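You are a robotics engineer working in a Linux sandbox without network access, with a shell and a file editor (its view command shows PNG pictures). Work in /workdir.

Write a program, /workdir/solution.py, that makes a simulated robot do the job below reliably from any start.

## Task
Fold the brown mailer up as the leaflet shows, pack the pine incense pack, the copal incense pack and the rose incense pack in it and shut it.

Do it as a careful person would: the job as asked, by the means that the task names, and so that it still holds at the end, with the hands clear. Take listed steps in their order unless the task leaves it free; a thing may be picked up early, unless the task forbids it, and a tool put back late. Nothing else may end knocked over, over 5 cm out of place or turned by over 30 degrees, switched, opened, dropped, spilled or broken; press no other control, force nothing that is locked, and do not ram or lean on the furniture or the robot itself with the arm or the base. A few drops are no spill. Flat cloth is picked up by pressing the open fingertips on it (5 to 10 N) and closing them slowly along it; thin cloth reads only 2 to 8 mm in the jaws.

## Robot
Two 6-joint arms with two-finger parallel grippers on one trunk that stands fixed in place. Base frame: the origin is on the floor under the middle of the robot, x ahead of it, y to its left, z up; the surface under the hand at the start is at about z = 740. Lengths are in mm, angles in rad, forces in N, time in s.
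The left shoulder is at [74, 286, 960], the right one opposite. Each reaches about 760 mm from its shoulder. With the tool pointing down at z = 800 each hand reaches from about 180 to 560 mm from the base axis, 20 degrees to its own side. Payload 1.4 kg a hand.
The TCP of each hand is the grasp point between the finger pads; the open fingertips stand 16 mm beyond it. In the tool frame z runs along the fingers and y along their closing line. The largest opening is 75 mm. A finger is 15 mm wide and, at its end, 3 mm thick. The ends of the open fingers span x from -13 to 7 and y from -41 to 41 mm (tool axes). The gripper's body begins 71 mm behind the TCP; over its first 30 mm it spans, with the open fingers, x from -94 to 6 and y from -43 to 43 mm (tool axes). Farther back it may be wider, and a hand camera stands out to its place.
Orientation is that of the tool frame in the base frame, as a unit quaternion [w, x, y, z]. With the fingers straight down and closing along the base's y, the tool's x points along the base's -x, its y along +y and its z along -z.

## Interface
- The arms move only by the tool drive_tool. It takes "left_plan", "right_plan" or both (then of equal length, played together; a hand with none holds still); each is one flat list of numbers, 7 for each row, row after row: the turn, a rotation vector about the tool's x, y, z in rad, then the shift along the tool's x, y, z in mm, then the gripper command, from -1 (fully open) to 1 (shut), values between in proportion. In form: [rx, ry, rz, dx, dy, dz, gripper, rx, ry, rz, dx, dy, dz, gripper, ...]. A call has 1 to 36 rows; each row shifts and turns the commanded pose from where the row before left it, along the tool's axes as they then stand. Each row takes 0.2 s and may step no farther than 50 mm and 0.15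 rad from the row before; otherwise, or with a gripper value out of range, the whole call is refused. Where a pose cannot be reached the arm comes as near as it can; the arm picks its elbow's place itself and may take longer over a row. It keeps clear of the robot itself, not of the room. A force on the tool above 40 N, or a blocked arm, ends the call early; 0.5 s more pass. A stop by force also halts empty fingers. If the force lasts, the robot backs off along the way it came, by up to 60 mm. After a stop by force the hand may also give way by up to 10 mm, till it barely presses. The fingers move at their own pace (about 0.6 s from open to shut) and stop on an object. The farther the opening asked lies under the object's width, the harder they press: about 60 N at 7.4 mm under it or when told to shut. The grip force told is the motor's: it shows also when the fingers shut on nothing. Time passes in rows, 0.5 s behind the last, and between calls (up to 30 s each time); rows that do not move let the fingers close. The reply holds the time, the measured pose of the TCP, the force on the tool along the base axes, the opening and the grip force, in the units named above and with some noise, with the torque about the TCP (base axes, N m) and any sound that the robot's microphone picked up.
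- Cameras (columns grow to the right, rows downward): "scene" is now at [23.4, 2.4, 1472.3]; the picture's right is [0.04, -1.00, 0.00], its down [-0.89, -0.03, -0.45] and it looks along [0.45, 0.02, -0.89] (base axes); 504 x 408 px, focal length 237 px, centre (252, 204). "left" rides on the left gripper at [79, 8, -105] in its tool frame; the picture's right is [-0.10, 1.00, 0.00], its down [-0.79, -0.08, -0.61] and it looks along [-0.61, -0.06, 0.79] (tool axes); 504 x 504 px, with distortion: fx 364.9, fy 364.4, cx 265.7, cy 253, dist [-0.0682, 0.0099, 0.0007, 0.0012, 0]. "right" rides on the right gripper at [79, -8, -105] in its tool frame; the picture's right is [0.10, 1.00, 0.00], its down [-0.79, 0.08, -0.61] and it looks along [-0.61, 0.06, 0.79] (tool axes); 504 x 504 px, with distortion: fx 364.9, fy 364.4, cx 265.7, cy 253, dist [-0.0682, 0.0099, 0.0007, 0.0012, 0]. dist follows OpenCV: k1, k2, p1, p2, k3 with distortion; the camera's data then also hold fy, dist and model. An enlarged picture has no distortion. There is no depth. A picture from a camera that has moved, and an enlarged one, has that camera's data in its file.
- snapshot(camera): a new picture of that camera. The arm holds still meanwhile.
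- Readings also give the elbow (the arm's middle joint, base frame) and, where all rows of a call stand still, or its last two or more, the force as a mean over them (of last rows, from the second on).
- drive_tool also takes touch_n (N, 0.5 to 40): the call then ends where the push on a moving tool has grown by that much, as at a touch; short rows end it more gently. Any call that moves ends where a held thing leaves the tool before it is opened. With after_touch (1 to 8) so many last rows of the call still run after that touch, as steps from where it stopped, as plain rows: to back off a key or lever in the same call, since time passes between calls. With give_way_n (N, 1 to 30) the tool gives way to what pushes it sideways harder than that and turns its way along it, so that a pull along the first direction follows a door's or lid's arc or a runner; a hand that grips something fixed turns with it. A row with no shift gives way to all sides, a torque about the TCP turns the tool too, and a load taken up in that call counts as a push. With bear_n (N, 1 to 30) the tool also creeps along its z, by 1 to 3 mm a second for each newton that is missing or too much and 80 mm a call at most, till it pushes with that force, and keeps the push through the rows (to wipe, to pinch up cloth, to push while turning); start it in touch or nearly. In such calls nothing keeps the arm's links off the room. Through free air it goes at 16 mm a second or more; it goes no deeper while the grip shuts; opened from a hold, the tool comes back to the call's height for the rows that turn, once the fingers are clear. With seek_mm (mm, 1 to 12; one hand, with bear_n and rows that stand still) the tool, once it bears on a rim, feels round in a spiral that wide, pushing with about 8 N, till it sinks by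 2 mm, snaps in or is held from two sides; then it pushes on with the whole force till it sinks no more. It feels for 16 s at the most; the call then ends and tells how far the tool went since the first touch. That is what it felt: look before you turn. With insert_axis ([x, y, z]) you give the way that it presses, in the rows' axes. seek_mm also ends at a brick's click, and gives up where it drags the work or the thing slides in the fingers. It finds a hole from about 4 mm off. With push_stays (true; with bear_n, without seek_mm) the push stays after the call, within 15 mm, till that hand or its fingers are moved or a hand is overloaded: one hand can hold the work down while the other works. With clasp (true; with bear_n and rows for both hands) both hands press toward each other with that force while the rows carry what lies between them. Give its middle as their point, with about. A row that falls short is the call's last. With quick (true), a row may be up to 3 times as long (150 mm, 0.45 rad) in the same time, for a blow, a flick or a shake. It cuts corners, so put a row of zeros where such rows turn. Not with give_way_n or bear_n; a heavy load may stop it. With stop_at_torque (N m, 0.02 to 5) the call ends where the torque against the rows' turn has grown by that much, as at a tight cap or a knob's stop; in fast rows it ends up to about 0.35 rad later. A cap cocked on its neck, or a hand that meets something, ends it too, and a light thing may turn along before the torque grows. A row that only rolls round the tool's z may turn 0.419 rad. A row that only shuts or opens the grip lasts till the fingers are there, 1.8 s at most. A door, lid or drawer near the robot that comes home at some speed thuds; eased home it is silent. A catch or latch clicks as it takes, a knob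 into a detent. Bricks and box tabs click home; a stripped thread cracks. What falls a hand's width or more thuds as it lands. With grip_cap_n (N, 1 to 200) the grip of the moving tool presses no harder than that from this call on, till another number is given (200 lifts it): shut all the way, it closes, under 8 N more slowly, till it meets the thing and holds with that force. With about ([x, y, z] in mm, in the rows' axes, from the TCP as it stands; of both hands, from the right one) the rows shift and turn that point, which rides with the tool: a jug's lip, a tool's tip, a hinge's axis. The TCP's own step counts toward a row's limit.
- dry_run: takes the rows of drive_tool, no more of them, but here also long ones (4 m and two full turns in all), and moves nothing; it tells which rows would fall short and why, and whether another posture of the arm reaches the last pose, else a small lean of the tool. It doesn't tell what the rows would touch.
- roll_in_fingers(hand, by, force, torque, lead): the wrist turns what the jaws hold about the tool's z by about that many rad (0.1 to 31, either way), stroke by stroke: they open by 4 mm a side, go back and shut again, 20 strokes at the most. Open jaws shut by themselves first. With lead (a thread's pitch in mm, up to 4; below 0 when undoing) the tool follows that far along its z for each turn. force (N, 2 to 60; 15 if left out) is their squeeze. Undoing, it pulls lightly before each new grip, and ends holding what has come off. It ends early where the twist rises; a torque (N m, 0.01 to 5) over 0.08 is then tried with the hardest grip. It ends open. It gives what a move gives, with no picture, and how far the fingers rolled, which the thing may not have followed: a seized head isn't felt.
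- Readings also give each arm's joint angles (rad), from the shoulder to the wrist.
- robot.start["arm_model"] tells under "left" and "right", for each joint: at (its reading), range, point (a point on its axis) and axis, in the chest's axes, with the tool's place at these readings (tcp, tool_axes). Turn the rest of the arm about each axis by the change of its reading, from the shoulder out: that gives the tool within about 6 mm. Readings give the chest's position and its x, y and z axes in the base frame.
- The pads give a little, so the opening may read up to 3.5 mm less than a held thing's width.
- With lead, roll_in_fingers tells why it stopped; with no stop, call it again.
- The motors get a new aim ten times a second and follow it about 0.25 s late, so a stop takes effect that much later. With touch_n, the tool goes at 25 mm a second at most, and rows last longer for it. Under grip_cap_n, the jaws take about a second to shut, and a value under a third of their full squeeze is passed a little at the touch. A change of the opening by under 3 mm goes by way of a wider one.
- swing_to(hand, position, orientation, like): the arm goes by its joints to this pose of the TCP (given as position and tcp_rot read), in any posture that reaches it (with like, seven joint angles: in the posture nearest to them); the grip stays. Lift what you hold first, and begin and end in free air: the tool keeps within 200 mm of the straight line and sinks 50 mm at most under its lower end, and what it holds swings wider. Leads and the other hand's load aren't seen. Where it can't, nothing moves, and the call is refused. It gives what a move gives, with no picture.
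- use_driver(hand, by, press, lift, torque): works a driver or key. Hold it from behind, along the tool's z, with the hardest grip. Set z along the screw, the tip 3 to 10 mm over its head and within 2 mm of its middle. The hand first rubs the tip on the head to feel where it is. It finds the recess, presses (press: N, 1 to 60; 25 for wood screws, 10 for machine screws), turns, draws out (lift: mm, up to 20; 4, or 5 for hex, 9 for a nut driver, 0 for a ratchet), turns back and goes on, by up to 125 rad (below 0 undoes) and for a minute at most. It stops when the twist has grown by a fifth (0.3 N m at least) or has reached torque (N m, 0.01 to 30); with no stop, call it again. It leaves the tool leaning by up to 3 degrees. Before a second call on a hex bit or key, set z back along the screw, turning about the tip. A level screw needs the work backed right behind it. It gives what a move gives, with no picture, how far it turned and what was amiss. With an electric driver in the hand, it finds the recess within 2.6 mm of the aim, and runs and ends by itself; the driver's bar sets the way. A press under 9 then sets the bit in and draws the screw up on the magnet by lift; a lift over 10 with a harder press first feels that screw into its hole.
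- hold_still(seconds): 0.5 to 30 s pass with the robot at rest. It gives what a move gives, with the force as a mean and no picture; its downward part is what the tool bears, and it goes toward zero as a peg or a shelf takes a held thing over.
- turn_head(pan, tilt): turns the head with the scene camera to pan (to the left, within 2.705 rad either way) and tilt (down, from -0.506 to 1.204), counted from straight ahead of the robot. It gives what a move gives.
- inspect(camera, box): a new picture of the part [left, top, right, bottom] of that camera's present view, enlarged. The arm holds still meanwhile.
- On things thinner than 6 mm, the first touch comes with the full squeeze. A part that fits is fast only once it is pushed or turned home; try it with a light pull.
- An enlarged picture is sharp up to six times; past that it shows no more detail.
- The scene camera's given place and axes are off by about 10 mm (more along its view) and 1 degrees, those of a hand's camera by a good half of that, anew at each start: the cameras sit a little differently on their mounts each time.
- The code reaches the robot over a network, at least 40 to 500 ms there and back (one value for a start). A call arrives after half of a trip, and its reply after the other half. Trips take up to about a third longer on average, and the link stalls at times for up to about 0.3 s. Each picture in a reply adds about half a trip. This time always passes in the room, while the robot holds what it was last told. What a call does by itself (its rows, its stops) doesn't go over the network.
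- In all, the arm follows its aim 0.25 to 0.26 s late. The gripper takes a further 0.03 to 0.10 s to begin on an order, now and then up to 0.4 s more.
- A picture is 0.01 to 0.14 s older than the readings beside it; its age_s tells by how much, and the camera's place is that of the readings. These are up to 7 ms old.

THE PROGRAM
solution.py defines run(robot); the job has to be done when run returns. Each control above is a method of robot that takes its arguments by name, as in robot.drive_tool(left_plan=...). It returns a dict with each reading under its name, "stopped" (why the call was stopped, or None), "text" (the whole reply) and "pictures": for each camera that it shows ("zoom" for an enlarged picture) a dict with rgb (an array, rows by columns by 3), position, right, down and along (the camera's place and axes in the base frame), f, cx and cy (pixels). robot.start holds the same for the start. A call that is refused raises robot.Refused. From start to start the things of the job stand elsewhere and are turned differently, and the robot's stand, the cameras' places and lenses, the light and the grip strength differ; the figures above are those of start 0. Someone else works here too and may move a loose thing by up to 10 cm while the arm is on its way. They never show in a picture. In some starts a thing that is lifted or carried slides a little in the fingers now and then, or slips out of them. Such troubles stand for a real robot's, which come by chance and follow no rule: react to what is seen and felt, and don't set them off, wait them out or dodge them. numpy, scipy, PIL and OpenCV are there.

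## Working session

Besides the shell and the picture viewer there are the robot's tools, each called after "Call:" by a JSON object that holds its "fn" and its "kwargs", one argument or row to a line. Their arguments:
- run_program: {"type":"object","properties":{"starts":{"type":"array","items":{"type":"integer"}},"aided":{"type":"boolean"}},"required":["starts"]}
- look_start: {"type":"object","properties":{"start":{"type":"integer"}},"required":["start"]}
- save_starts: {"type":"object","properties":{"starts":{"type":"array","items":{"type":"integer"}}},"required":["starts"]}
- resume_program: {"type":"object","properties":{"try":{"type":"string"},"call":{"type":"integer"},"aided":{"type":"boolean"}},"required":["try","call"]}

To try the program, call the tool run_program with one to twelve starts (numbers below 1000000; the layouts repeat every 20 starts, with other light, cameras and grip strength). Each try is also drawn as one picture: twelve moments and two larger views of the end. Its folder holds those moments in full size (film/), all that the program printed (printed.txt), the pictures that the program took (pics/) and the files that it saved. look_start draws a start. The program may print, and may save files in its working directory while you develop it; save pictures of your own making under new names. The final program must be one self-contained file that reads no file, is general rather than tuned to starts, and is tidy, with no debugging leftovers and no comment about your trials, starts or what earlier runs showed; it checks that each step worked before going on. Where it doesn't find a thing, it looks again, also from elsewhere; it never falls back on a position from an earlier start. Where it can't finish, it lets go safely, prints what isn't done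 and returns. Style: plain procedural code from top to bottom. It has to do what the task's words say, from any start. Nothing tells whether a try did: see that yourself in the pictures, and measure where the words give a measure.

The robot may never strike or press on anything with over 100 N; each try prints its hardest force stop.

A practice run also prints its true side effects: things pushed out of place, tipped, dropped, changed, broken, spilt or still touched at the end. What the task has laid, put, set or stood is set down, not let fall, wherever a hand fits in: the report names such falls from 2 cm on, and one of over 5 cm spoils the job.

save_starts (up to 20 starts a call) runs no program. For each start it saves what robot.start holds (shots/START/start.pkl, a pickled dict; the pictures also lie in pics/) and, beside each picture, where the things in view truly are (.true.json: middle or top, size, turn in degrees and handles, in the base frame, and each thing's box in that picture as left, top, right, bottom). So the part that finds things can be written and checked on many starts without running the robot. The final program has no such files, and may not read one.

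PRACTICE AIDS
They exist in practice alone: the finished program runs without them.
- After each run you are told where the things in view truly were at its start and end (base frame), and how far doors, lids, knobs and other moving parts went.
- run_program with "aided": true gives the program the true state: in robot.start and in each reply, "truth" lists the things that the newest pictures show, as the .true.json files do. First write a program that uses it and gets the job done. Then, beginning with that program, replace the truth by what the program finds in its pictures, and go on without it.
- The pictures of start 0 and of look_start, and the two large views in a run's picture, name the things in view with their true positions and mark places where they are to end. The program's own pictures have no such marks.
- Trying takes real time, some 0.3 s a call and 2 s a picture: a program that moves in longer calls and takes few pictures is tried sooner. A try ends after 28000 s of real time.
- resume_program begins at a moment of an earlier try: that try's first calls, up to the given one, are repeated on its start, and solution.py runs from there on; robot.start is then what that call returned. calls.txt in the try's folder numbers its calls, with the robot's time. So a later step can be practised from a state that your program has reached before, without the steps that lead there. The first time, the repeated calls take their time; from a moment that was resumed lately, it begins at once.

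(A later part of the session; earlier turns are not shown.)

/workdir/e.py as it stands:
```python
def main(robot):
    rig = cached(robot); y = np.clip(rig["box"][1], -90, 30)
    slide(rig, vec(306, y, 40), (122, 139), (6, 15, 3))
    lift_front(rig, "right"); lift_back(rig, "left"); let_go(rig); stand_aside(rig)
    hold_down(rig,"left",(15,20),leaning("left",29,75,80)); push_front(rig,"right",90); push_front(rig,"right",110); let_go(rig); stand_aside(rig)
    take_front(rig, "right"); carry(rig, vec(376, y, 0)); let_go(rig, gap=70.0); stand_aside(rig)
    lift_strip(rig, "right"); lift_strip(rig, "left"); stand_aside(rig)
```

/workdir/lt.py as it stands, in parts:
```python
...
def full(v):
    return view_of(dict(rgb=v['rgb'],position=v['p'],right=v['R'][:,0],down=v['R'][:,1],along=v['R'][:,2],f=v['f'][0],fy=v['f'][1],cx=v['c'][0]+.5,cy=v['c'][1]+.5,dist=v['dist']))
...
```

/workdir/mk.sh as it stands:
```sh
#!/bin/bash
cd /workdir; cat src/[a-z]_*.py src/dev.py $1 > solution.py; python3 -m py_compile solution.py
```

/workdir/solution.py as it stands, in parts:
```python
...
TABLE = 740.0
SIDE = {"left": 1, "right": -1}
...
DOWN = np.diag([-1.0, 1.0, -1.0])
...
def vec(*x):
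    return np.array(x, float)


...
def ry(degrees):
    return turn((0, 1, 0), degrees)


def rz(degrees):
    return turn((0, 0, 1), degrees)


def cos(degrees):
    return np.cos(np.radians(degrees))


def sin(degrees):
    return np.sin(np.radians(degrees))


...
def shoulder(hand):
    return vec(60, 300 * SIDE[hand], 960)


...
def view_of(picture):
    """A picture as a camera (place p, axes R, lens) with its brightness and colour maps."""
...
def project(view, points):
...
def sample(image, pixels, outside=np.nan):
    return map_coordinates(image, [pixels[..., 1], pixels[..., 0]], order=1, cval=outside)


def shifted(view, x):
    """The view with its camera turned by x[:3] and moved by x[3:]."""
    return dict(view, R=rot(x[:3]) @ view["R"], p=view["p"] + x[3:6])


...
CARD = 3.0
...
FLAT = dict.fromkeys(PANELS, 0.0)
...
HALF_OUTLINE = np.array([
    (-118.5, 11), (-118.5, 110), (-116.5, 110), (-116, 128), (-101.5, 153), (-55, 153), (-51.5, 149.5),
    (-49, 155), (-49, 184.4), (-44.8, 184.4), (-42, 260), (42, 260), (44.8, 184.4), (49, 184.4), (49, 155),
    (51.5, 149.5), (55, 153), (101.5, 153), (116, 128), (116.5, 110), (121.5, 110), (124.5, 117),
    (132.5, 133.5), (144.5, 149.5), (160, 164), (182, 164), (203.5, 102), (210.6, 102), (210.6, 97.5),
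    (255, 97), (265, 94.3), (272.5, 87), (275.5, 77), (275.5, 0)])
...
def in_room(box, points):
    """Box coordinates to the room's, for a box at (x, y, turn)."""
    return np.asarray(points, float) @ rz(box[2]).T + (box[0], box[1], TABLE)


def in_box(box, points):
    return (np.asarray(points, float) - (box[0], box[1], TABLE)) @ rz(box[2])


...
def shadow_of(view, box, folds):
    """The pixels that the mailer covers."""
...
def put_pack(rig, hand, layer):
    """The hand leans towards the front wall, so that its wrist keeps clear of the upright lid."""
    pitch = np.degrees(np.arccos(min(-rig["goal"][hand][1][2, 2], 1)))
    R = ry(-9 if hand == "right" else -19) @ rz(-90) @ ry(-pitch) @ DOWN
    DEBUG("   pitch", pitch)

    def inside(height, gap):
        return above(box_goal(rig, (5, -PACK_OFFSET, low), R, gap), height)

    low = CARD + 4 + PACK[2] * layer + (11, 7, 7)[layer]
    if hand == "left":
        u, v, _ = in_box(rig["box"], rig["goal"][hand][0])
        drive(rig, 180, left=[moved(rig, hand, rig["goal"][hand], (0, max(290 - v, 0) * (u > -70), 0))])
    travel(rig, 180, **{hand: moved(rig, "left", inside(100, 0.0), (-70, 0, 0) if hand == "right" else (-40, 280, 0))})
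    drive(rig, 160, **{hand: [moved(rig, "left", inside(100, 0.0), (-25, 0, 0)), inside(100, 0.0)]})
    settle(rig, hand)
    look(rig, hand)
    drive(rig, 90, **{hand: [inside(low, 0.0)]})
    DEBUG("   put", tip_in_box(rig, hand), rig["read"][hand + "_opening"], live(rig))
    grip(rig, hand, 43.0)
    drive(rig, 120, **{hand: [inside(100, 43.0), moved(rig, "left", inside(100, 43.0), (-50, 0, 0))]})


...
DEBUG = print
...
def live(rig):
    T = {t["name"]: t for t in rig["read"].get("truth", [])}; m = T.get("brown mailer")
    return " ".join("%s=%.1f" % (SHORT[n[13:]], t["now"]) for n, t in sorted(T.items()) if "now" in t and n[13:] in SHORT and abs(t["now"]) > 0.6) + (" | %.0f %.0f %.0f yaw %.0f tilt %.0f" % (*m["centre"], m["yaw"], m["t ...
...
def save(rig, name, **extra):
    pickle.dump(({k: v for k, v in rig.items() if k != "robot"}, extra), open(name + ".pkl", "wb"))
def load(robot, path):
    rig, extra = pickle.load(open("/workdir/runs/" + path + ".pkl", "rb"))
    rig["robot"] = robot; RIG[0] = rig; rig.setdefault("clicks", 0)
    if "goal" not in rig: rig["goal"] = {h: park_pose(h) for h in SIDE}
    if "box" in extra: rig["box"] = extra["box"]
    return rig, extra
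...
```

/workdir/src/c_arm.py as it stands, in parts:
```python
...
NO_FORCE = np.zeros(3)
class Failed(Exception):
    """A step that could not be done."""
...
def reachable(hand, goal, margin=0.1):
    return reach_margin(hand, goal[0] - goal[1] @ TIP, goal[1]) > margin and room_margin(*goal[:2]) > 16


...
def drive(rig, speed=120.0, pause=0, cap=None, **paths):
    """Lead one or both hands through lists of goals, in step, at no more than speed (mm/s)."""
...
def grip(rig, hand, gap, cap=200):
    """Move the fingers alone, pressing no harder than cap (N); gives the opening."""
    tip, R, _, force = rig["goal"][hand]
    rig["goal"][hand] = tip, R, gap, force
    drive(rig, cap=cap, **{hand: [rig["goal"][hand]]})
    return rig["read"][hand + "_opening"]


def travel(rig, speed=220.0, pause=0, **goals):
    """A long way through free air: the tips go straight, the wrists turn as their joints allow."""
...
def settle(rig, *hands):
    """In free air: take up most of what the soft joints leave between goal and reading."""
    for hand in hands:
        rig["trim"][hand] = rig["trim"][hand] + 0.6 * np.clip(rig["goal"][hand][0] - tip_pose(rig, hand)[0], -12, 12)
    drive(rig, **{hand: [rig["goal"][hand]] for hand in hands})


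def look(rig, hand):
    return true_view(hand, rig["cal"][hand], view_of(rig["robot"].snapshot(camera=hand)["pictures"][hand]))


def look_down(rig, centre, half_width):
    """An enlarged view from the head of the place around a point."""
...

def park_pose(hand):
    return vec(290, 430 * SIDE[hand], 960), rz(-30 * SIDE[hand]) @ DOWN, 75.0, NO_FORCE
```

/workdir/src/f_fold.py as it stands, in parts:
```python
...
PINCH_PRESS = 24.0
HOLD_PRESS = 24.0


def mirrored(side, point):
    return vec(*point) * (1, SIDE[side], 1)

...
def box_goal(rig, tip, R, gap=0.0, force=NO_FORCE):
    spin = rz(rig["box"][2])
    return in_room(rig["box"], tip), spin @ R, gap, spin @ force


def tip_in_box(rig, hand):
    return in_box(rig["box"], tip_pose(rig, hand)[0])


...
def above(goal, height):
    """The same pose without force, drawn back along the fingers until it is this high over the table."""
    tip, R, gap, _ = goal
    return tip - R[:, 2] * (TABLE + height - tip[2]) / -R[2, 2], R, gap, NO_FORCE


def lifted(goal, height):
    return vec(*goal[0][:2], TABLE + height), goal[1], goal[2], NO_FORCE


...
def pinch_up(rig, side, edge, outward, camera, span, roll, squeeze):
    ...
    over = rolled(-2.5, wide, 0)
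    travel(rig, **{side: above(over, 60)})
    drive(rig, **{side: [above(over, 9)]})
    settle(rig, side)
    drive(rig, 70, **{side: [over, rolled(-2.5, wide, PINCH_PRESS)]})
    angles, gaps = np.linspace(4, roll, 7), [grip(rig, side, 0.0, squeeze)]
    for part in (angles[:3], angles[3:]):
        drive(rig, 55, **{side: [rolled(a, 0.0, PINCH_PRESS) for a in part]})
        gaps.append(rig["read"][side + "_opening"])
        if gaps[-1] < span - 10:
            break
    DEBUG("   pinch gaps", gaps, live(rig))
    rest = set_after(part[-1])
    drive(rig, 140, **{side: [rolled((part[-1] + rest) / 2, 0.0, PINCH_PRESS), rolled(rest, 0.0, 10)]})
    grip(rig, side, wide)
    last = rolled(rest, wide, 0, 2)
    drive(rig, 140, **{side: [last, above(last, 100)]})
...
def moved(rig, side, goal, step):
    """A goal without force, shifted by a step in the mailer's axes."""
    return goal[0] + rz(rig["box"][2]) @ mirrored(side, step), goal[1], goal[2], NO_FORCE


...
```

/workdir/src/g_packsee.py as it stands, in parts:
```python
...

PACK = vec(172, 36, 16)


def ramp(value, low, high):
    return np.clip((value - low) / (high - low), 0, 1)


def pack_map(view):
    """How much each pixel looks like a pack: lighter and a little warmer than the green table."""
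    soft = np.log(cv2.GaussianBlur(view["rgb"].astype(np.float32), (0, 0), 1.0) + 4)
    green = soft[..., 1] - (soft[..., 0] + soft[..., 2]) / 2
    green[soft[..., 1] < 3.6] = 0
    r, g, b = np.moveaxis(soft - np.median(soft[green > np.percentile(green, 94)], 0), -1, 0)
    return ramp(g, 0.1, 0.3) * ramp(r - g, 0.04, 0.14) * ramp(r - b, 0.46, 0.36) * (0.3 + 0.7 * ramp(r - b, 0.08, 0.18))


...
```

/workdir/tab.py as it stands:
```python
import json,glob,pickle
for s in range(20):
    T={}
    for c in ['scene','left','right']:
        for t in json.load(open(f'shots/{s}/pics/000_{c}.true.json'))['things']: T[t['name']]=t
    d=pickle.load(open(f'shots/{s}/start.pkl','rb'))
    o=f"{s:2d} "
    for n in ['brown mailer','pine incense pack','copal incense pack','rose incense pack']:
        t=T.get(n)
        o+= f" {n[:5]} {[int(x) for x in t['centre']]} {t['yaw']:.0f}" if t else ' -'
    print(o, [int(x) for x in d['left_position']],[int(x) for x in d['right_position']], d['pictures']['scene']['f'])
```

```bash
cd /workdir && python3 tab.py; cat plan.py; cat pk2.py | head -40; cat ps.py | head -60
```

```text
 0  brown [307, -18, 741] -89 pine  [286, 317, 748] -98 copal [499, -243, 748] -89 rose  [408, -350, 748] 74 [266, 61, 997] [360, -271, 951] 237.4
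 1  brown [293, 69, 741] -98 pine  [364, 391, 748] -75 copal [475, -159, 748] -84 rose  [424, -254, 748] 80 [307, 133, 951] [323, -83, 951] 261.8
 2  brown [278, -76, 741] -118 pine  [237, 232, 748] -112 copal [495, -312, 748] 92 rose  [464, -369, 748] -91 [270, 46, 993] [345, -295, 951] 208.5
 3  brown [362, -10, 741] -93 pine  [450, 313, 748] -72 copal [530, -226, 748] -79 rose  [392, -311, 748] -89 [346, 493, 949] [375, -245, 951] 194.7
 4  brown [353, -4, 741] -89 pine  [460, 311, 748] -107 copal [556, -210, 748] -102 rose  [509, -299, 748] 102 [255, 94, 1019] [309, -546, 951] 218.0
 5  brown [337, 71, 741] -64 pine  [410, 349, 748] -62 copal [548, -174, 748] -74 rose  [443, -265, 748] -85 [339, 200, 951] [314, -108, 951] 232.9
 6  brown [357, 61, 741] -95 pine  [392, 395, 748] -60 copal [500, -152, 748] -90 rose  [519, -214, 748] -89 [343, 198, 951] [346, -501, 951] 243.5
 7  brown [365, 4, 741] -93 pine  [396, 336, 748] -79 copal [611, -210, 748] -64 rose  [531, -310, 748] 91 [253, 99, 1014] [251, -476, 1012] 210.4
 8  brown [307, 23, 741] -80 pine  [469, 274, 748] -106 copal [509, -173, 748] -78 rose  [535, -290, 748] 65 [301, 146, 1006] [306, -131, 951] 243.0
 9  brown [303, -95, 741] -90 pine  [250, 259, 748] -83 copal [486, -298, 748] -96 rose  [450, -368, 748] -91 [271, 32, 951] [316, -236, 951] 253.9
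10  brown [315, -61, 741] -88 pine  [275, 279, 748] -88 copal [514, -308, 748] -92 rose  [418, -365, 748] -91 [269, 48, 981] [320, -276, 1015] 195.7
11  brown [309, 12, 741] -75 pine  [444, 289, 748] -70 copal [556, -207, 748] -87 rose  [500, -268, 748] -91 [248, 112, 1022] [252, -475, 975] 193.0
12  brown [238, -99, 741] -86 pine  [351, 266, 748] -86 copal [463, -284, 748] -71 rose  [450, -368, 748] -91 [272, 25, 952] [316, -317, 1021] 230.0
13  brown [332, -113, 741] -110 pine  [321, 211, 748] -79 copal [483, -364, 748] -94 rose  [507, -431, 748] 93 [271, -6, 978] [378, -320, 951] 254.2
14  brown [305, 37, 741] -86 pine  [347, 356, 748] -111 copal [481, -186, 748] -91 rose  [399, -271, 748] -93 [299, 143, 998] [309, -121, 951] 204.7
15  brown [265, -24, 741] -95 pine  [282, 323, 748] -89 copal [509, -244, 748] -74 rose  [450, -318, 748] -91 [261, 75, 1017] [324, -223, 951] 227.5
16  brown [318, -62, 741] -79 pine  [409, 241, 748] -53 copal [547, -207, 748] -81 rose  [613, -298, 748] 102 [267, 52, 951] [230, -495, 1002] 205.0
17  brown [315, -191, 741] -76 pine  [414, 185, 748] -110 copal [526, -356, 748] -90 rose  [563, -463, 748] 71 [272, 9, 952] [289, -358, 1023] 226.9
18  brown [314, 29, 741] -79 pine  [361, 328, 748] -89 copal [570, -182, 748] -103 rose  [576, -272, 748] 101 [256, 89, 1001] [260, -467, 1002] 236.3
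19  brown [312, -91, 741] -89 pine  [390, 238, 748] -112 copal [543, -291, 748] -92 rose  [519, -360, 748] -81 [273, 22, 952] [293, -263, 1006] 219.6
from pk import *
import pickle,glob
from PIL import Image
ims=[]
for s in (1,2,3,4,5,6,7,9,12,13,14,17):
    v=view_of(loadpic(f'runs/031_start{s}/pics/002_scene.png'))
    st=pickle.load(open(f'shots/{s}/start.pkl','rb')); key="%.1f_%.1f_%.1f" % tuple(st["pictures"]["scene"]["position"])
    old,_=pickle.load(open('state/cal_'+key+'.pkl','rb')); v=shifted(v,old['scene'])
    sh=(old['cal']['left'][13:15]+old['cal']['right'][13:15])/2; v['p']=v['p']-(*sh,0); box=old['box']-(*sh,0)
    xs,ys=np.arange(760,120,-2.),np.arange(520,-620,-2.)
    g=np.stack(np.broadcast_arrays(xs[:,None],ys[None],TABLE),-1); px=project(v,g).astype(np.float32)
    im=cv2.remap(v['rgb'],px[...,0],px[...,1],cv2.INTER_LINEAR)
    for x in (200,400,600): im[int((760-x)/2),::4]=(255,0,0)
    for y in (-400,-200,0,200,400): im[::4,int((520-y)/2)]=(255,0,0)
    cv2.putText(im,'%d: %.0f %.0f %.0f'%(s,*box),(5,15),0,.5,(255,255,0),1); ims.append(im)
Image.fromarray(np.vstack([np.hstack(ims[i:i+3]) for i in range(0,12,3)])).save('pics/a.png')
from pk import *
exec(open('src/g_packsee.py').read())
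np.set_printoptions(precision=1,suppress=True,linewidth=200)
def test(f,s):
    v=view_of(loadpic(f)); T=packs_true(s); t0=time.time(); P=packs_in(v,0.25); o=''
    for p,m in P:
        n,t=min(((n,t) for n,t in T.items() if 'pack' in n),key=lambda a:np.hypot(*(p[:2]-a[1]['centre'][:2])))
        d=p-(*t['centre'][:2],t['yaw']+90); d[2]=(d[2]+90)%180-90
        o+=' %s %.2f'%(n[:4],m) if abs(d[:2]).max()<55 else ' ?? %.2f'%m
    print(f[5:],'%.1fs'%(time.time()-t0),o)
if __name__=='__main__':
  for s in (1,2,3,4,5,6,7,9,12,13,14,17):
    for n in ('002_scene','003_zoom'): test(f'runs/031_start{s}/pics/{n}.png',s)
  for n in (274,276,277): test(f'runs/057_start3/pics/{n}_zoom.png',3)
"""random search for a pusher's attitude: goals(x) -> [(goal, folds)]"""
import numpy as np, fake, sys
from fake import g, check, cloud, panel_dist
globals().update({k:v for k,v in g.items() if not k.startswith('__') and k not in ('check',)})
def rig_at(box, **folds):
    return {'box':np.array(box,float),'cal':{h:np.zeros(22) for h in SIDE},'folds':dict(FLAT,**{k.replace('_',' '):v for k,v in folds.items()})}
def rate(rig, hand, items, avoid, other=None, low=0):
    o={'plate':99,'reach':99,'table':99,'avoid':99,'arms':99,'pack':99}; h=hand[0]
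    for goal,folds in items:
        pose=(goal[0]-goal[1]@TIP,goal[1]); P={hand:pose}; gp={hand:goal[2]}
        if other: P[OTHER[hand]]=(other[0]-other[1]@TIP,other[1]); gp[OTHER[hand]]=other[2]
        c=check(P,gp); c2=check({hand:command_for(rig,hand,goal)},gp) if goal[3].any() else c
        o['plate']=min(o['plate'],c[h+'plate'][0]-8,c2[h+'plate'][0]-8); o['reach']=min(o['reach'],2*c[h+'reach'][0],2*c2[h+'reach'][0])
        if other: o['arms']=min(o['arms'],c['arms'][0]-4)
        X,r,N=cloud(hand,*pose,goal[2]); Xb=in_box(rig['box'],X); far=np.array([n[:6]!='finger' or int(n[6:])>30 for n in N])
        o['table']=min(o['table'],(Xb[:,2]-r)[far].min()-4)
        o['pack']=min(o['pack'],np.maximum(Xb[:,2]-r-18,172-abs(Xb[:,1])-r).min())
        for name in avoid: o['avoid']=min(o['avoid'],(panel_dist(Xb,folds,name)-r).min())
    return o
def search(f, lo, hi, n=150, top=3, steps=70):
    rng=np.random.default_rng(0)
    def ev(x):
        o=f(x); return min(o.values()),x,o
    for b in sorted([ev(rng.uniform(lo,hi)) for _ in range(n)],key=lambda t:-t[0])[:top]:
        for i in range(steps):
            c=ev(np.clip(b[1]+rng.normal(0,1,len(lo))*(np.array(hi)-lo)*0.08*(1-i/(steps+10)),lo,hi))
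            if c[0]>b[0]: b=c
        print('%.0f'%b[0],np.round(b[1]),{k:round(v) for k,v in b[2].items()})
```

```bash
cd /workdir && python3 plan.py && cat pk.py
```

```text
import json,glob,numpy as np,sys,time
from PIL import Image
exec(open('src/a_math.py').read()); exec(open('src/b_see.py').read())
def loadpic(f):
    d=json.load(open(f[:-4]+'.json')); d['rgb']=np.array(Image.open(f).convert('RGB')); return d
def packs_true(s):
    T={}
    for c in ['scene','left','right']:
        for t in json.load(open(f'shots/{s}/pics/000_{c}.true.json'))['things']: T[t['name']]=t
    return T
if __name__=='__main__':
    names=set()
    for s in range(20): names|=set(n for n in packs_true(s) if 'mailer' not in n)
    print(names)
    print(json.load(open('runs/031_start17/pics/003_zoom.json')))
    for s in (1,2,3,7,12,17):
        v=view_of(loadpic(f'runs/031_start{s}/pics/002_scene.png')); T=packs_true(s)
        soft=np.log(cv2.GaussianBlur(v['rgb'].astype(np.float32),(0,0),1.0)+4); gr=soft[...,1]-(soft[...,0]+soft[...,2])/2
        g=np.median(soft[gr>np.percentile(gr,96)],0)
        def at(p): 
            c=np.array([sample(soft[...,k],project(v,np.array([p],float)))[0] for k in range(3)])-g; return np.round([c[1],c[0]-c[1],c[0]-c[2]],2)
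        o=[]
        for n in ('pine','copal','rose'):
            t=T[n+' incense pack']; a=rz(t['yaw']+90)[:,0]; o+=[at(t['centre']+a*50),at(t['centre'])]
        print(s,np.exp(g).round(),*o,'card',at(T['brown mailer']['centre']))
```

View /workdir/pics/a.png

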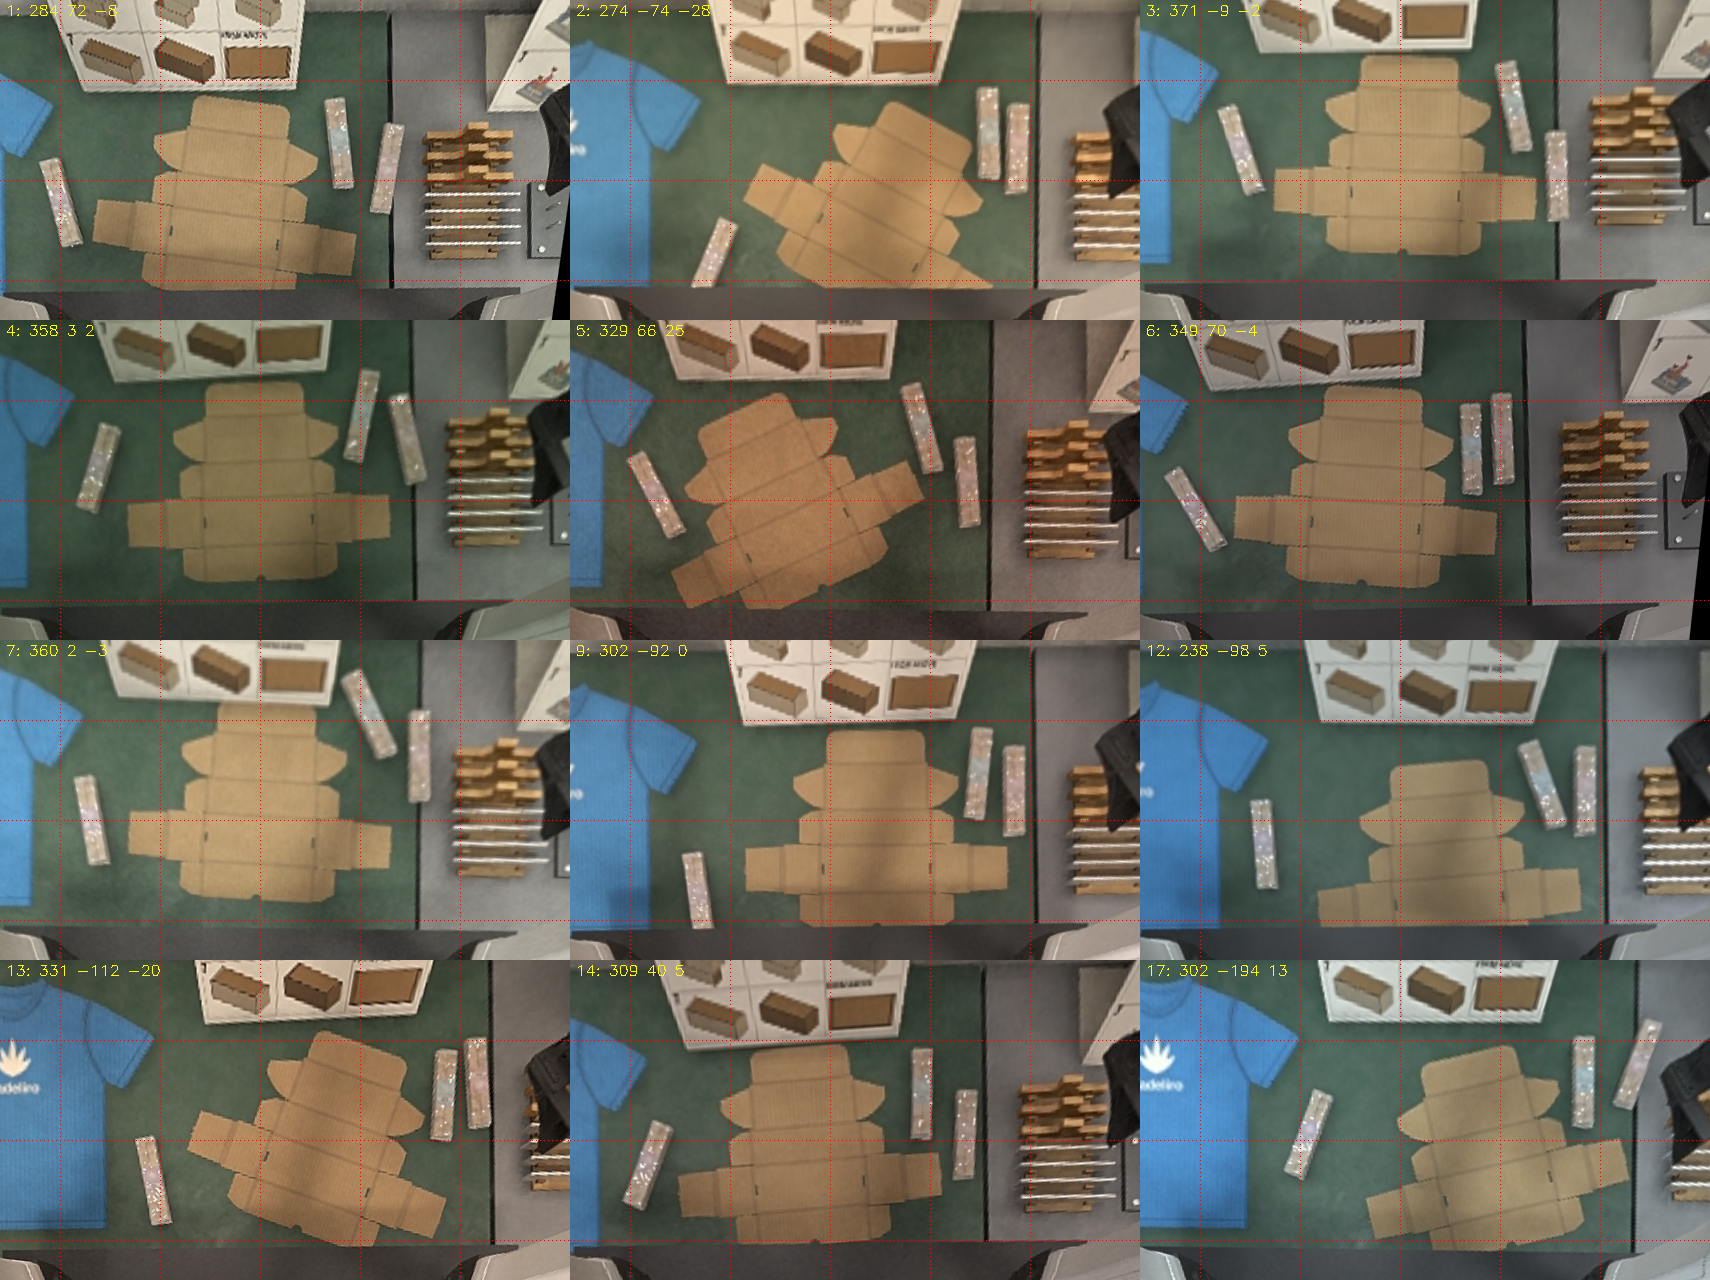

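```bash
cd /workdir && cp -r src src_ctx11 && python3 - <<'EOF'
import re
def sub(f, a, b, n=1):
    s=open(f).read(); assert a in s, (f,a); open(f,'w').write(s.replace(a,b,n))

# ---- packs: seeing
s=open('src/g_packsee.py').read()
i=s.index('def pack_map'); 
new='''def off_green(view):
    """The logarithms of a picture's red, green and blue, less those of the green table."""
    soft = np.log(cv2.GaussianBlur(view["rgb"].astype(np.float32), (0, 0), 1.0) + 4)
    green = soft[..., 1] - (soft[..., 0] + soft[..., 2]) / 2
    green[(soft[..., 1] < 3.6) | (soft[..., 2] > soft[..., 1])] = 0
    return np.moveaxis(soft - np.median(soft[green > np.percentile(green, 94)], 0), -1, 0)


def pack_map(view):
    """How much each pixel looks like a pack: lighter and a little warmer than the green table."""
    r, g, b = off_green(view)
    return ramp(g, 0.1, 0.3) * ramp(r - g, 0.04, 0.14) * ramp(r - b, 0.46, 0.36) * (0.3 + 0.7 * ramp(r - b, 0.08, 0.18))


def pack_pattern(along, across):
    """Weights for points about a pack's middle: its body counts for it, a band round it against it."""
    body = ramp(abs(along), 88, 84) * ramp(abs(across), 20, 16)
    band = ramp(abs(along), 104, 100) * ramp(abs(across), 30, 26) - body
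    return body / body.sum() - band / band.sum()


def fit_pack(view, likeness, place):
    """The place near a guess where a pack matches the picture best, and how well it does."""
    along, across = np.meshgrid(np.arange(-104, 105, 2.0), np.arange(-30, 31, 2.0))
    pattern, local = pack_pattern(along, across), np.stack([along, across, np.full(along.shape, PACK[2] / 2)], -1)

    def match(place):
        return (sample(likeness, project(view, in_room(place, local)), 0.3) * pattern).sum()

    for scale in (3, 1.5, 0.7, 0.3):
        for step in (np.r_[rz(place[2])[:2, 0], 0], np.r_[rz(place[2])[:2, 1], 0], vec(0, 0, 0.7)):
            place = max((place + step * scale * move for move in (0, -1, 1, -2, 2)), key=match)
    pixels, body = project(view, in_room(place, local)), pattern > 0
    seen = sample(likeness, pixels, 0.3)
    sides = [seen[~body & side].mean() for side in (along > 88, along < -88, across > 20, across < -20)]
    lighter = (sample(view["rgb"][..., 2].astype(np.float32), pixels, 0) * pattern).sum() > 0
    return place, lighter * (match(place) + seen[body].mean() - max(sides)) / 2


def plan_of(view, image, height, outside):
    return sample(image.astype(np.float32), project(view, PLAN + (0, 0, height)), outside)


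def packs_in(view, least=0.4):
    """The places of the packs that lie on the table in a picture, the best match first."""
    likeness = pack_map(view)
    plan = plan_of(view, likeness, PACK[2] / 2, 0.3)
    x, y = np.meshgrid(*[np.arange(-108, 109, PLAN_STEP)] * 2)
    turns = np.arange(-90, 90, 5.0)
    matches = np.array([cv2.filter2D(plan, -1, pack_pattern(x * cos(a) + y * sin(a), y * cos(a) - x * sin(a)).astype(np.float32))
                        for a in turns])
    found = []
    while matches.max() > 0.8 * least and len(found) < 8:
        k, row, column = np.unravel_index(matches.argmax(), matches.shape)
        found.append(fit_pack(view, likeness, vec(*PLAN[row, column, :2], turns[k])))
        matches[:, (abs(in_box(found[-1][0], PLAN)[..., :2]) < (110, 27)).all(-1)] = 0
    DEBUG("   packs", *["%s %.2f" % pack for pack in found if pack[1] > 0.25])
    return [place for place, match in sorted(found, key=lambda pack: -pack[1]) if match > least]
'''
head=s[:i].replace('PACK = vec(172, 36, 16)','''PACK = vec(172, 36, 16)
PLAN_STEP = 4.0
PLAN = np.stack(np.broadcast_arrays(np.arange(100, 760, PLAN_STEP), np.arange(-660, 660, PLAN_STEP)[:, None], TABLE), -1)''')
open('src/g_packsee.py','w').write(head+new)
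EOF
cat > src/h_pack.py <<'EOF'


# ---------------------------------------------------------------- moving packs

PACK_GRIP = 14.0
PACK_OFFSET = 10.0
PACK_GAP = 56.0


def pack_goal(hand, place, lean, height, gap, back=0.0):
    """Jaws across a pack, the camera on the robot's side, the hand leaning back along the pack."""
    heading = (place[2] + 20 * SIDE[hand] + 90) % 180 - 90 - 20 * SIDE[hand]
    return in_room((*place[:2], heading), (PACK_OFFSET - back, 0, height)), rz(heading) @ ry(-lean) @ DOWN, gap, NO_FORCE


def lean_for(hand, *places):
    """The least lean with which a hand reaches packs at all these places; None if there is none."""
    for lean in sorted(range(-24, 52, 4), key=abs):
        if all(reachable(hand, pack_goal(hand, place, lean, height, 0.0)) for place in places for height in (4, 95)):
            return lean


def holds_pack(rig, hand):
    return abs(rig["read"][hand + "_opening"] - PACK[1]) < 6


def pick_pack(rig, hand, place, lean):
    """Pick a pack up if the hand's camera finds it where it was seen."""
    travel(rig, pause=1, **{hand: pack_goal(hand, place, lean, 90, PACK_GAP, 40)})
    view = look(rig, hand)
    seen, match = fit_pack(view, pack_map(view), place)
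    DEBUG("   pack", place, lean, seen - place, "%.2f" % match)
    if match < 0.4:
        return False
    drive(rig, 160, **{hand: [pack_goal(hand, seen, lean, 30, PACK_GAP)]})
    settle(rig, hand)
    drive(rig, 100, **{hand: [pack_goal(hand, seen, lean, 4, PACK_GAP)]})
    grip(rig, hand, 0.0, PACK_GRIP)
    gap = 0.0 if holds_pack(rig, hand) else PACK_GAP
    grip(rig, hand, gap) if gap else None
    drive(rig, 140, pause=1, **{hand: [pack_goal(hand, seen, lean, 70, gap)]})
    return holds_pack(rig, hand)


def move_pack(rig, hand, place, target):
    lean = lean_for(hand, place, target)
    if lean is not None and pick_pack(rig, hand, place, lean):
        drive(rig, 180, **{hand: [pack_goal(hand, target, lean, 60, 0.0), pack_goal(hand, target, lean, 26, 0.0)]})
        settle(rig, hand)
        drive(rig, 80, **{hand: [pack_goal(hand, target, lean, 4, 0.0)]})
        grip(rig, hand, 50.0)
        drive(rig, 180, **{hand: [pack_goal(hand, target, lean, 90, 50.0)]})


def patch(place, *outline):
    """The cells of the table's plan inside an outline that is given in a place's axes."""
    corners = (in_room(place, np.c_[np.array(outline), np.zeros(len(outline))]) - PLAN[0, 0])[:, :2] / PLAN_STEP
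    return cv2.fillPoly(np.zeros(PLAN.shape[:2], np.uint8), [np.round(corners).astype(np.int32)], 1) > 0


def oblong(place, length, width):
    return patch(place, *[(x * length / 2, y * width / 2) for x, y in ((1, 1), (1, -1), (-1, -1), (-1, 1))])


def grown(cells, by):
    return cv2.distanceTransform((~cells).astype(np.uint8), cv2.DIST_L2, 3) * PLAN_STEP <= by


def blank_patch(box):
    return patch(box, *HALF_OUTLINE, *HALF_OUTLINE[::-1] * (1, -1))


def strange_things(rig, view, packs):
    """Where something else than bare table, the mailer or a pack is seen."""
    r, g, b = off_green(view)
    bare = plan_of(view, ((abs(r - g) < 0.11) & (abs(r - b) < 0.16) & (g < 0.55)) | (shadow_of(view, rig["box"], rig["folds"]) > 0), 0, 0) > 0.5
    for place in packs:
        bare |= oblong(place, PACK[0] + 16, PACK[1] + 16)
    strange = grown(~grown(bare, 9), 9)
    hidden = PLAN[0, :, 0] < 216
    strange[:, hidden] = strange[:, [hidden.sum()]]
    return strange


def working_room(start, y):
    """The part of the table that the blank and the low hands sweep if it is folded at this y."""
    aslant, straight = vec(ASLANT[0], y, ASLANT[1]), vec(STRAIGHT, y, 0)
    legs = ((start, aslant), (aslant, aslant * (1, 1, 0)), (aslant * (1, 1, 0), straight))
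    swept = np.any([blank_patch(a + (b - a) * share) for a, b in legs for share in np.linspace(0, 1, 9)], 0)
    hands = oblong(straight - (20, 0, 0), 70, 580) | oblong((415, y + 270, 0), 120, 150) | grown(oblong(TURNED, 8, 8), 140)
    return swept, swept | hands


def free_spot(hand, place, taken, room):
    """Where to lay a pack: far from the working room, clear of what is taken, within the hand's easy reach."""
    clear = cv2.distanceTransform((~room).astype(np.uint8), cv2.DIST_L2, 3) * PLAN_STEP
    away = np.linalg.norm((PLAN - shoulder(hand))[..., :2], axis=-1)
    far = np.linalg.norm(PLAN[..., :2] - place[:2], axis=-1)
    middle, spots = PLAN[30, 30], []
    for heading in (0, -15, 15, -30, 30):
        body = oblong((*middle[:2], heading), PACK[0] + 4, PACK[1] + 4)[:61, :61].astype(np.uint8)
        jaws = body | oblong((*middle[:2], heading), 60, PACK_GAP + 14)[:61, :61]
        margin = cv2.erode(clear, body)
        cost = 0.8 * np.maximum(away - 495, 0) + 0.5 * np.maximum(290 - PLAN[..., 0], 0) + 0.03 * far + 0.2 * abs(heading) - np.minimum(margin, 70)
        cost[(margin < 8) | (cv2.dilate(taken.astype(np.uint8), jaws) > 0) | (PLAN[..., 0] < 230) | (away > 600)] = np.inf
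        spots += [(cost.flat[k], (*PLAN.reshape(-1, 3)[k, :2], heading)) for k in np.argsort(cost, None)[:12] if cost.flat[k] < np.inf]
    return next((vec(*spot) for _, spot in sorted(spots) if lean_for(hand, place, vec(*spot)) is not None), None)


def hand_for(rig, place):
    return "left" if place[1] > rig["box"][1] else "right"


def pack_moves(rig, packs, strange, room, thrifty):
    """The moves that take the packs out of the working room, the outer ones first; None if they find no place."""
    places, moves = sorted(packs, key=lambda place: -abs(place[1] - rig["box"][1])), []
    for k, place in enumerate(places):
        if thrifty and not (oblong(place, PACK[0] + 6, PACK[1] + 6) & room).any():
            continue
        others = [oblong(other, *PACK[:2] + 8) for other in places[:k] + places[k + 1:]]
        places[k] = free_spot(hand_for(rig, place), place, np.any(others + [strange], 0), room)
        if places[k] is None:
            return None
        moves.append((hand_for(rig, place), place, places[k]))
    return moves


def plan_room(rig, view, packs, ys):
    """The first of these ys at which the blank can be folded, and the moves of packs that this takes."""
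    strange = strange_things(rig, view, packs)
    for y in ys:
        swept, room = working_room(rig["box"], y)
        if (swept & strange & ~grown(blank_patch(rig["box"]), 12)).sum() < 12:
            for thrifty in (True, False):
                moves = pack_moves(rig, packs, strange, room, thrifty)
                if moves is not None:
                    return y, moves
    raise Failed("there is no room to fold the mailer")


def find_packs(rig, count):
    """The head's view of the table and the packs that lie on it; a second look is made with the arms elsewhere."""
    for wider in (0, 60):
        travel(rig, pause=1, **{hand: park_pose(hand, wider) for hand in SIDE})
        view = look_down(rig, vec(400, rig["box"][1], TABLE), 600)
        packs = packs_in(view)[:count]
        if len(packs) == count:
            break
    return view, packs


def put_pack(rig, hand, layer, lean):
    """The hand leans towards the front wall, so that its wrist keeps clear of the upright lid."""
    R = ry(-9 if hand == "right" else -19) @ rz(-90) @ ry(-lean) @ DOWN

    def inside(height, gap):
        return above(box_goal(rig, (5, -PACK_OFFSET, low), R, gap), height)

    low = CARD + 4 + PACK[2] * layer + (11, 7, 7)[layer]
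    drive(rig, 180, **{hand: [lifted(rig["goal"][hand], 100)]})
    if hand == "left":
        u, v, _ = in_box(rig["box"], rig["goal"][hand][0])
        drive(rig, 180, left=[moved(rig, hand, rig["goal"][hand], (0, max(290 - v, 0) * (u > -70), 0))])
    travel(rig, 180, **{hand: moved(rig, "left", inside(100, 0.0), (-70, 0, 0) if hand == "right" else (-40, 280, 0))})
    look(rig, hand)
    drive(rig, 160, **{hand: [moved(rig, "left", inside(100, 0.0), (-25, 0, 0)), inside(100, 0.0)]})
    settle(rig, hand)
    drive(rig, 90, **{hand: [inside(low, 0.0)]})
    DEBUG("   put", tip_in_box(rig, hand), rig["read"][hand + "_opening"], live(rig))
    held = holds_pack(rig, hand)
    grip(rig, hand, 43.0)
    drive(rig, 120, **{hand: [inside(100, 43.0), moved(rig, "left", inside(100, 43.0), (-50, 0, 0))]})
    return held
EOF
python3 - <<'EOF'
def sub(f, a, b, n=1):
    s=open(f).read(); assert a in s, (f,a); open(f,'w').write(s.replace(a,b,n))
import os; os.chdir('/workdir')
sub('src/c_arm.py','''def park_pose(hand):
    return vec(290, 430 * SIDE[hand], 960)''','''def park_pose(hand, wider=0):
    return vec(290 - wider, (430 + wider) * SIDE[hand], 960)''')
sub('src/f_fold.py','HOLD_PRESS = 24.0\n','''HOLD_PRESS = 24.0
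ASLANT = 322.0, 48.0
STRAIGHT = 376.0
TURNED = vec(385, 5, 110)
''')
EOF
cat > pl.py <<'EOF'
import runpy,pickle,time,sys,numpy as np,cv2,json
from PIL import Image
G=runpy.run_path('solution.py'); g=G['run'].__globals__; globals().update({k:v for k,v in g.items() if not k.startswith('__')})
def loadpic(f):
    d=json.load(open(f[:-4]+'.json')); d['rgb']=np.array(Image.open(f).convert('RGB')); return d
ims=[]
for s in (1,2,3,4,5,6,7,9,12,13,14,17):
    v=view_of(loadpic(f'runs/031_start{s}/pics/002_scene.png'))
    st=pickle.load(open(f'shots/{s}/start.pkl','rb')); key="%.1f_%.1f_%.1f" % tuple(st["pictures"]["scene"]["position"])
    old,_=pickle.load(open('state/cal_'+key+'.pkl','rb')); v=shifted(v,old['scene'])
    sh=(old['cal']['left'][13:15]+old['cal']['right'][13:15])/2; v['p']=v['p']-(*sh,0); box=old['box']-(*sh,0)
    rig={'box':box,'folds':dict(FLAT)}; t0=time.time()
    packs=packs_in(v)[:3]
    try: y,moves=plan_room(rig,v,packs,work_lines(box))
    except Failed: y,moves=box[1],[]; print('FAILED')
    print(s,box,'y %.0f'%y,[(h[0],b,lean_for(h,a,b),lean_for(h,b)) for h,a,b in moves],'%.1fs'%(time.time()-t0))
    px=project(v,PLAN).astype(np.float32); im=cv2.remap(v['rgb'],px[...,0],px[...,1],cv2.INTER_LINEAR).astype(float)
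    im[strange_things(rig,v,packs)]*=(1,.5,.5); sw,room=working_room(box,y); im[room]=im[room]*.7+(0,0,70)
    for h,a,b in moves: m=oblong(b,172,36); im[m]=im[m]*.4+(150,150,0)
    im=cv2.resize(im.clip(0,255).astype(np.uint8).transpose(1,0,2)[::-1,::-1],None,fx=1.6,fy=1.6); cv2.putText(im,str(s),(5,15),0,.5,(255,255,0),1); ims.append(im)
Image.fromarray(np.vstack([np.hstack(ims[i:i+3]) for i in range(0,12,3)])).save('pics/a.png')
EOF
cat > src/j_job.py <<'EOF'


# ---------------------------------------------------------------- the job

def work_lines(box):
    """The ys at which to try folding, the handiest first."""
    return sorted(np.arange(-90, 71, 10.0), key=lambda y: abs(y - np.clip(box[1] + 40, -60, 30)))
EOF
./mk.sh e.py; python3 pl.py
```

```text
   packs [ 418.3 -251.3  -10. ] 0.82 [352.4 394.6  15.2] 0.75 [ 469.4 -155.2    6.4] 0.69 [ 633.5 -464.7   -0.8] 0.41 [588.3  16.  -90.8] 0.47 [589.8 216.3 -89.5] 0.30
FAILED
1 [284.4  72.   -7.7] y 72 [] 0.5s
   packs [ 458.6 -370.4   -1. ] 0.75 [ 488.  -312.7    1.6] 0.59 [248.  228.4 -24.4] 0.46 [626.1 141.2  70. ] 0.38 [ 600.  -129.3  -91.8] 0.33 [ 474.3 -343.8  -31.3] 0.34
FAILED
2 [273.8 -74.5 -27.9] y -74 [] 0.4s
   packs [ 405.1 -310.2    1.9] 0.67 [457.  315.2  18.7] 0.63 [ 542.4 -223.5   12.4] 0.62 [667.6 -53.1 -89.7] 0.42 [689.8 223.   70.5] 0.37
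3 [370.8  -9.3  -2.1] y 30 [('l', array([288., 408.,  15.]), 0, 0), ('r', array([ 588., -252.,   30.]), 20, 20)] 0.5s
   packs [ 516.8 -290.7   11.3] 0.61 [ 564.6 -200.8  -11.3] 0.63 [459.2 318.7 -16.6] 0.57 [662.  -46.2 -87.6] 0.50
FAILED
4 [357.6   3.3   2.1] y 3 [] 0.4s
   packs [ 432.6 -271.1    4.2] 0.84 [ 539.2 -180.2   16.1] 0.63 [406.5 343.6  27.7] 0.62 [649.1 -29.2 -90. ] 0.40 [199.8 597.2  68.4] 0.31 [672.2 241.5  69.6] 0.38
FAILED
5 [329.2  65.7  25.2] y 66 [] 0.4s
   packs [ 519.2 -202.5    2.3] 0.89 [ 497.9 -140.     1.6] 0.69 [377.  404.6  31.3] 0.69 [649.1  45.9 -86.5] 0.45 [ 697.  -453.8   -0.3] 0.33 [642.8 145.1 -86.8] 0.27
FAILED
6 [348.7  69.9  -3.7] y 70 [] 0.4s
   packs [ 522.5 -315.3    0.5] 0.75 [638.3 -50.4 -91.6] 0.53 [395.6 332.7  10. ] 0.63 [ 604.7 -215.7   25.2] 0.62 [183.8 574.3  70.3] 0.30 [642.8  49.1  85.8] 0.34 [676.5 226.2  67.7] 0.34
FAILED
7 [359.5   1.6  -3.3] y 2 [] 0.4s
   packs [ 454.9 -364.8    0.3] 0.86 [261.5 262.3   8.2] 0.67 [ 489.5 -292.5   -5. ] 0.67 [ 608.4 -164.7  -89. ] 0.43 [626.  111.3  68.7] 0.41 [605.7 -63.1 -88.3] 0.26 [ 473.4 -324.7  -39. ] 0.30
FAILED
9 [302.1 -91.9   0.4] y -92 [] 0.5s
   packs [ 454.9 -367.2    0. ] 0.82 [349.4 269.2   4.5] 0.77 [ 467.4 -281.    20. ] 0.64 [ 601.4 -180.   -92.1] 0.47 [627.8  98.8  66.6] 0.39
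FAILED
12 [238.3 -97.6   4.9] y -98 [] 0.4s
   packs [ 508.8 -430.2    2.4] 0.84 [315.6 210.4  11.3] 0.64 [ 485.9 -362.6   -2.7] 0.65 [ 724.9 -668.6   -4.1] 0.44 [ 656.  -224.7  -89.4] 0.43 [671.   46.   67.9] 0.42
FAILED
13 [ 330.5 -112.3  -19.8] y -112 [] 0.4s
   packs [ 407.3 -267.2   -2.3] 0.77 [ 489.1 -180.4   -0.3] 0.63 [346.5 359.1 -20.2] 0.50 [616.  225.   75.8] 0.31
FAILED
14 [309.2  40.4   4.9] y 40 [] 0.3s
   packs [ 545.2 -471.   -20. ] 0.64 [408.4 181.  -20. ] 0.72 [ 512.4 -363.6   -0.2] 0.67 [ 644.  -195.2  -91.3] 0.51 [673.2  83.6  65.2] 0.41 [645.8 -95.  -90.8] 0.27 [ 301.8 -618.   -92.6] 0.32
FAILED
17 [ 301.8 -194.    13.2] y -194 [] 0.4s
```

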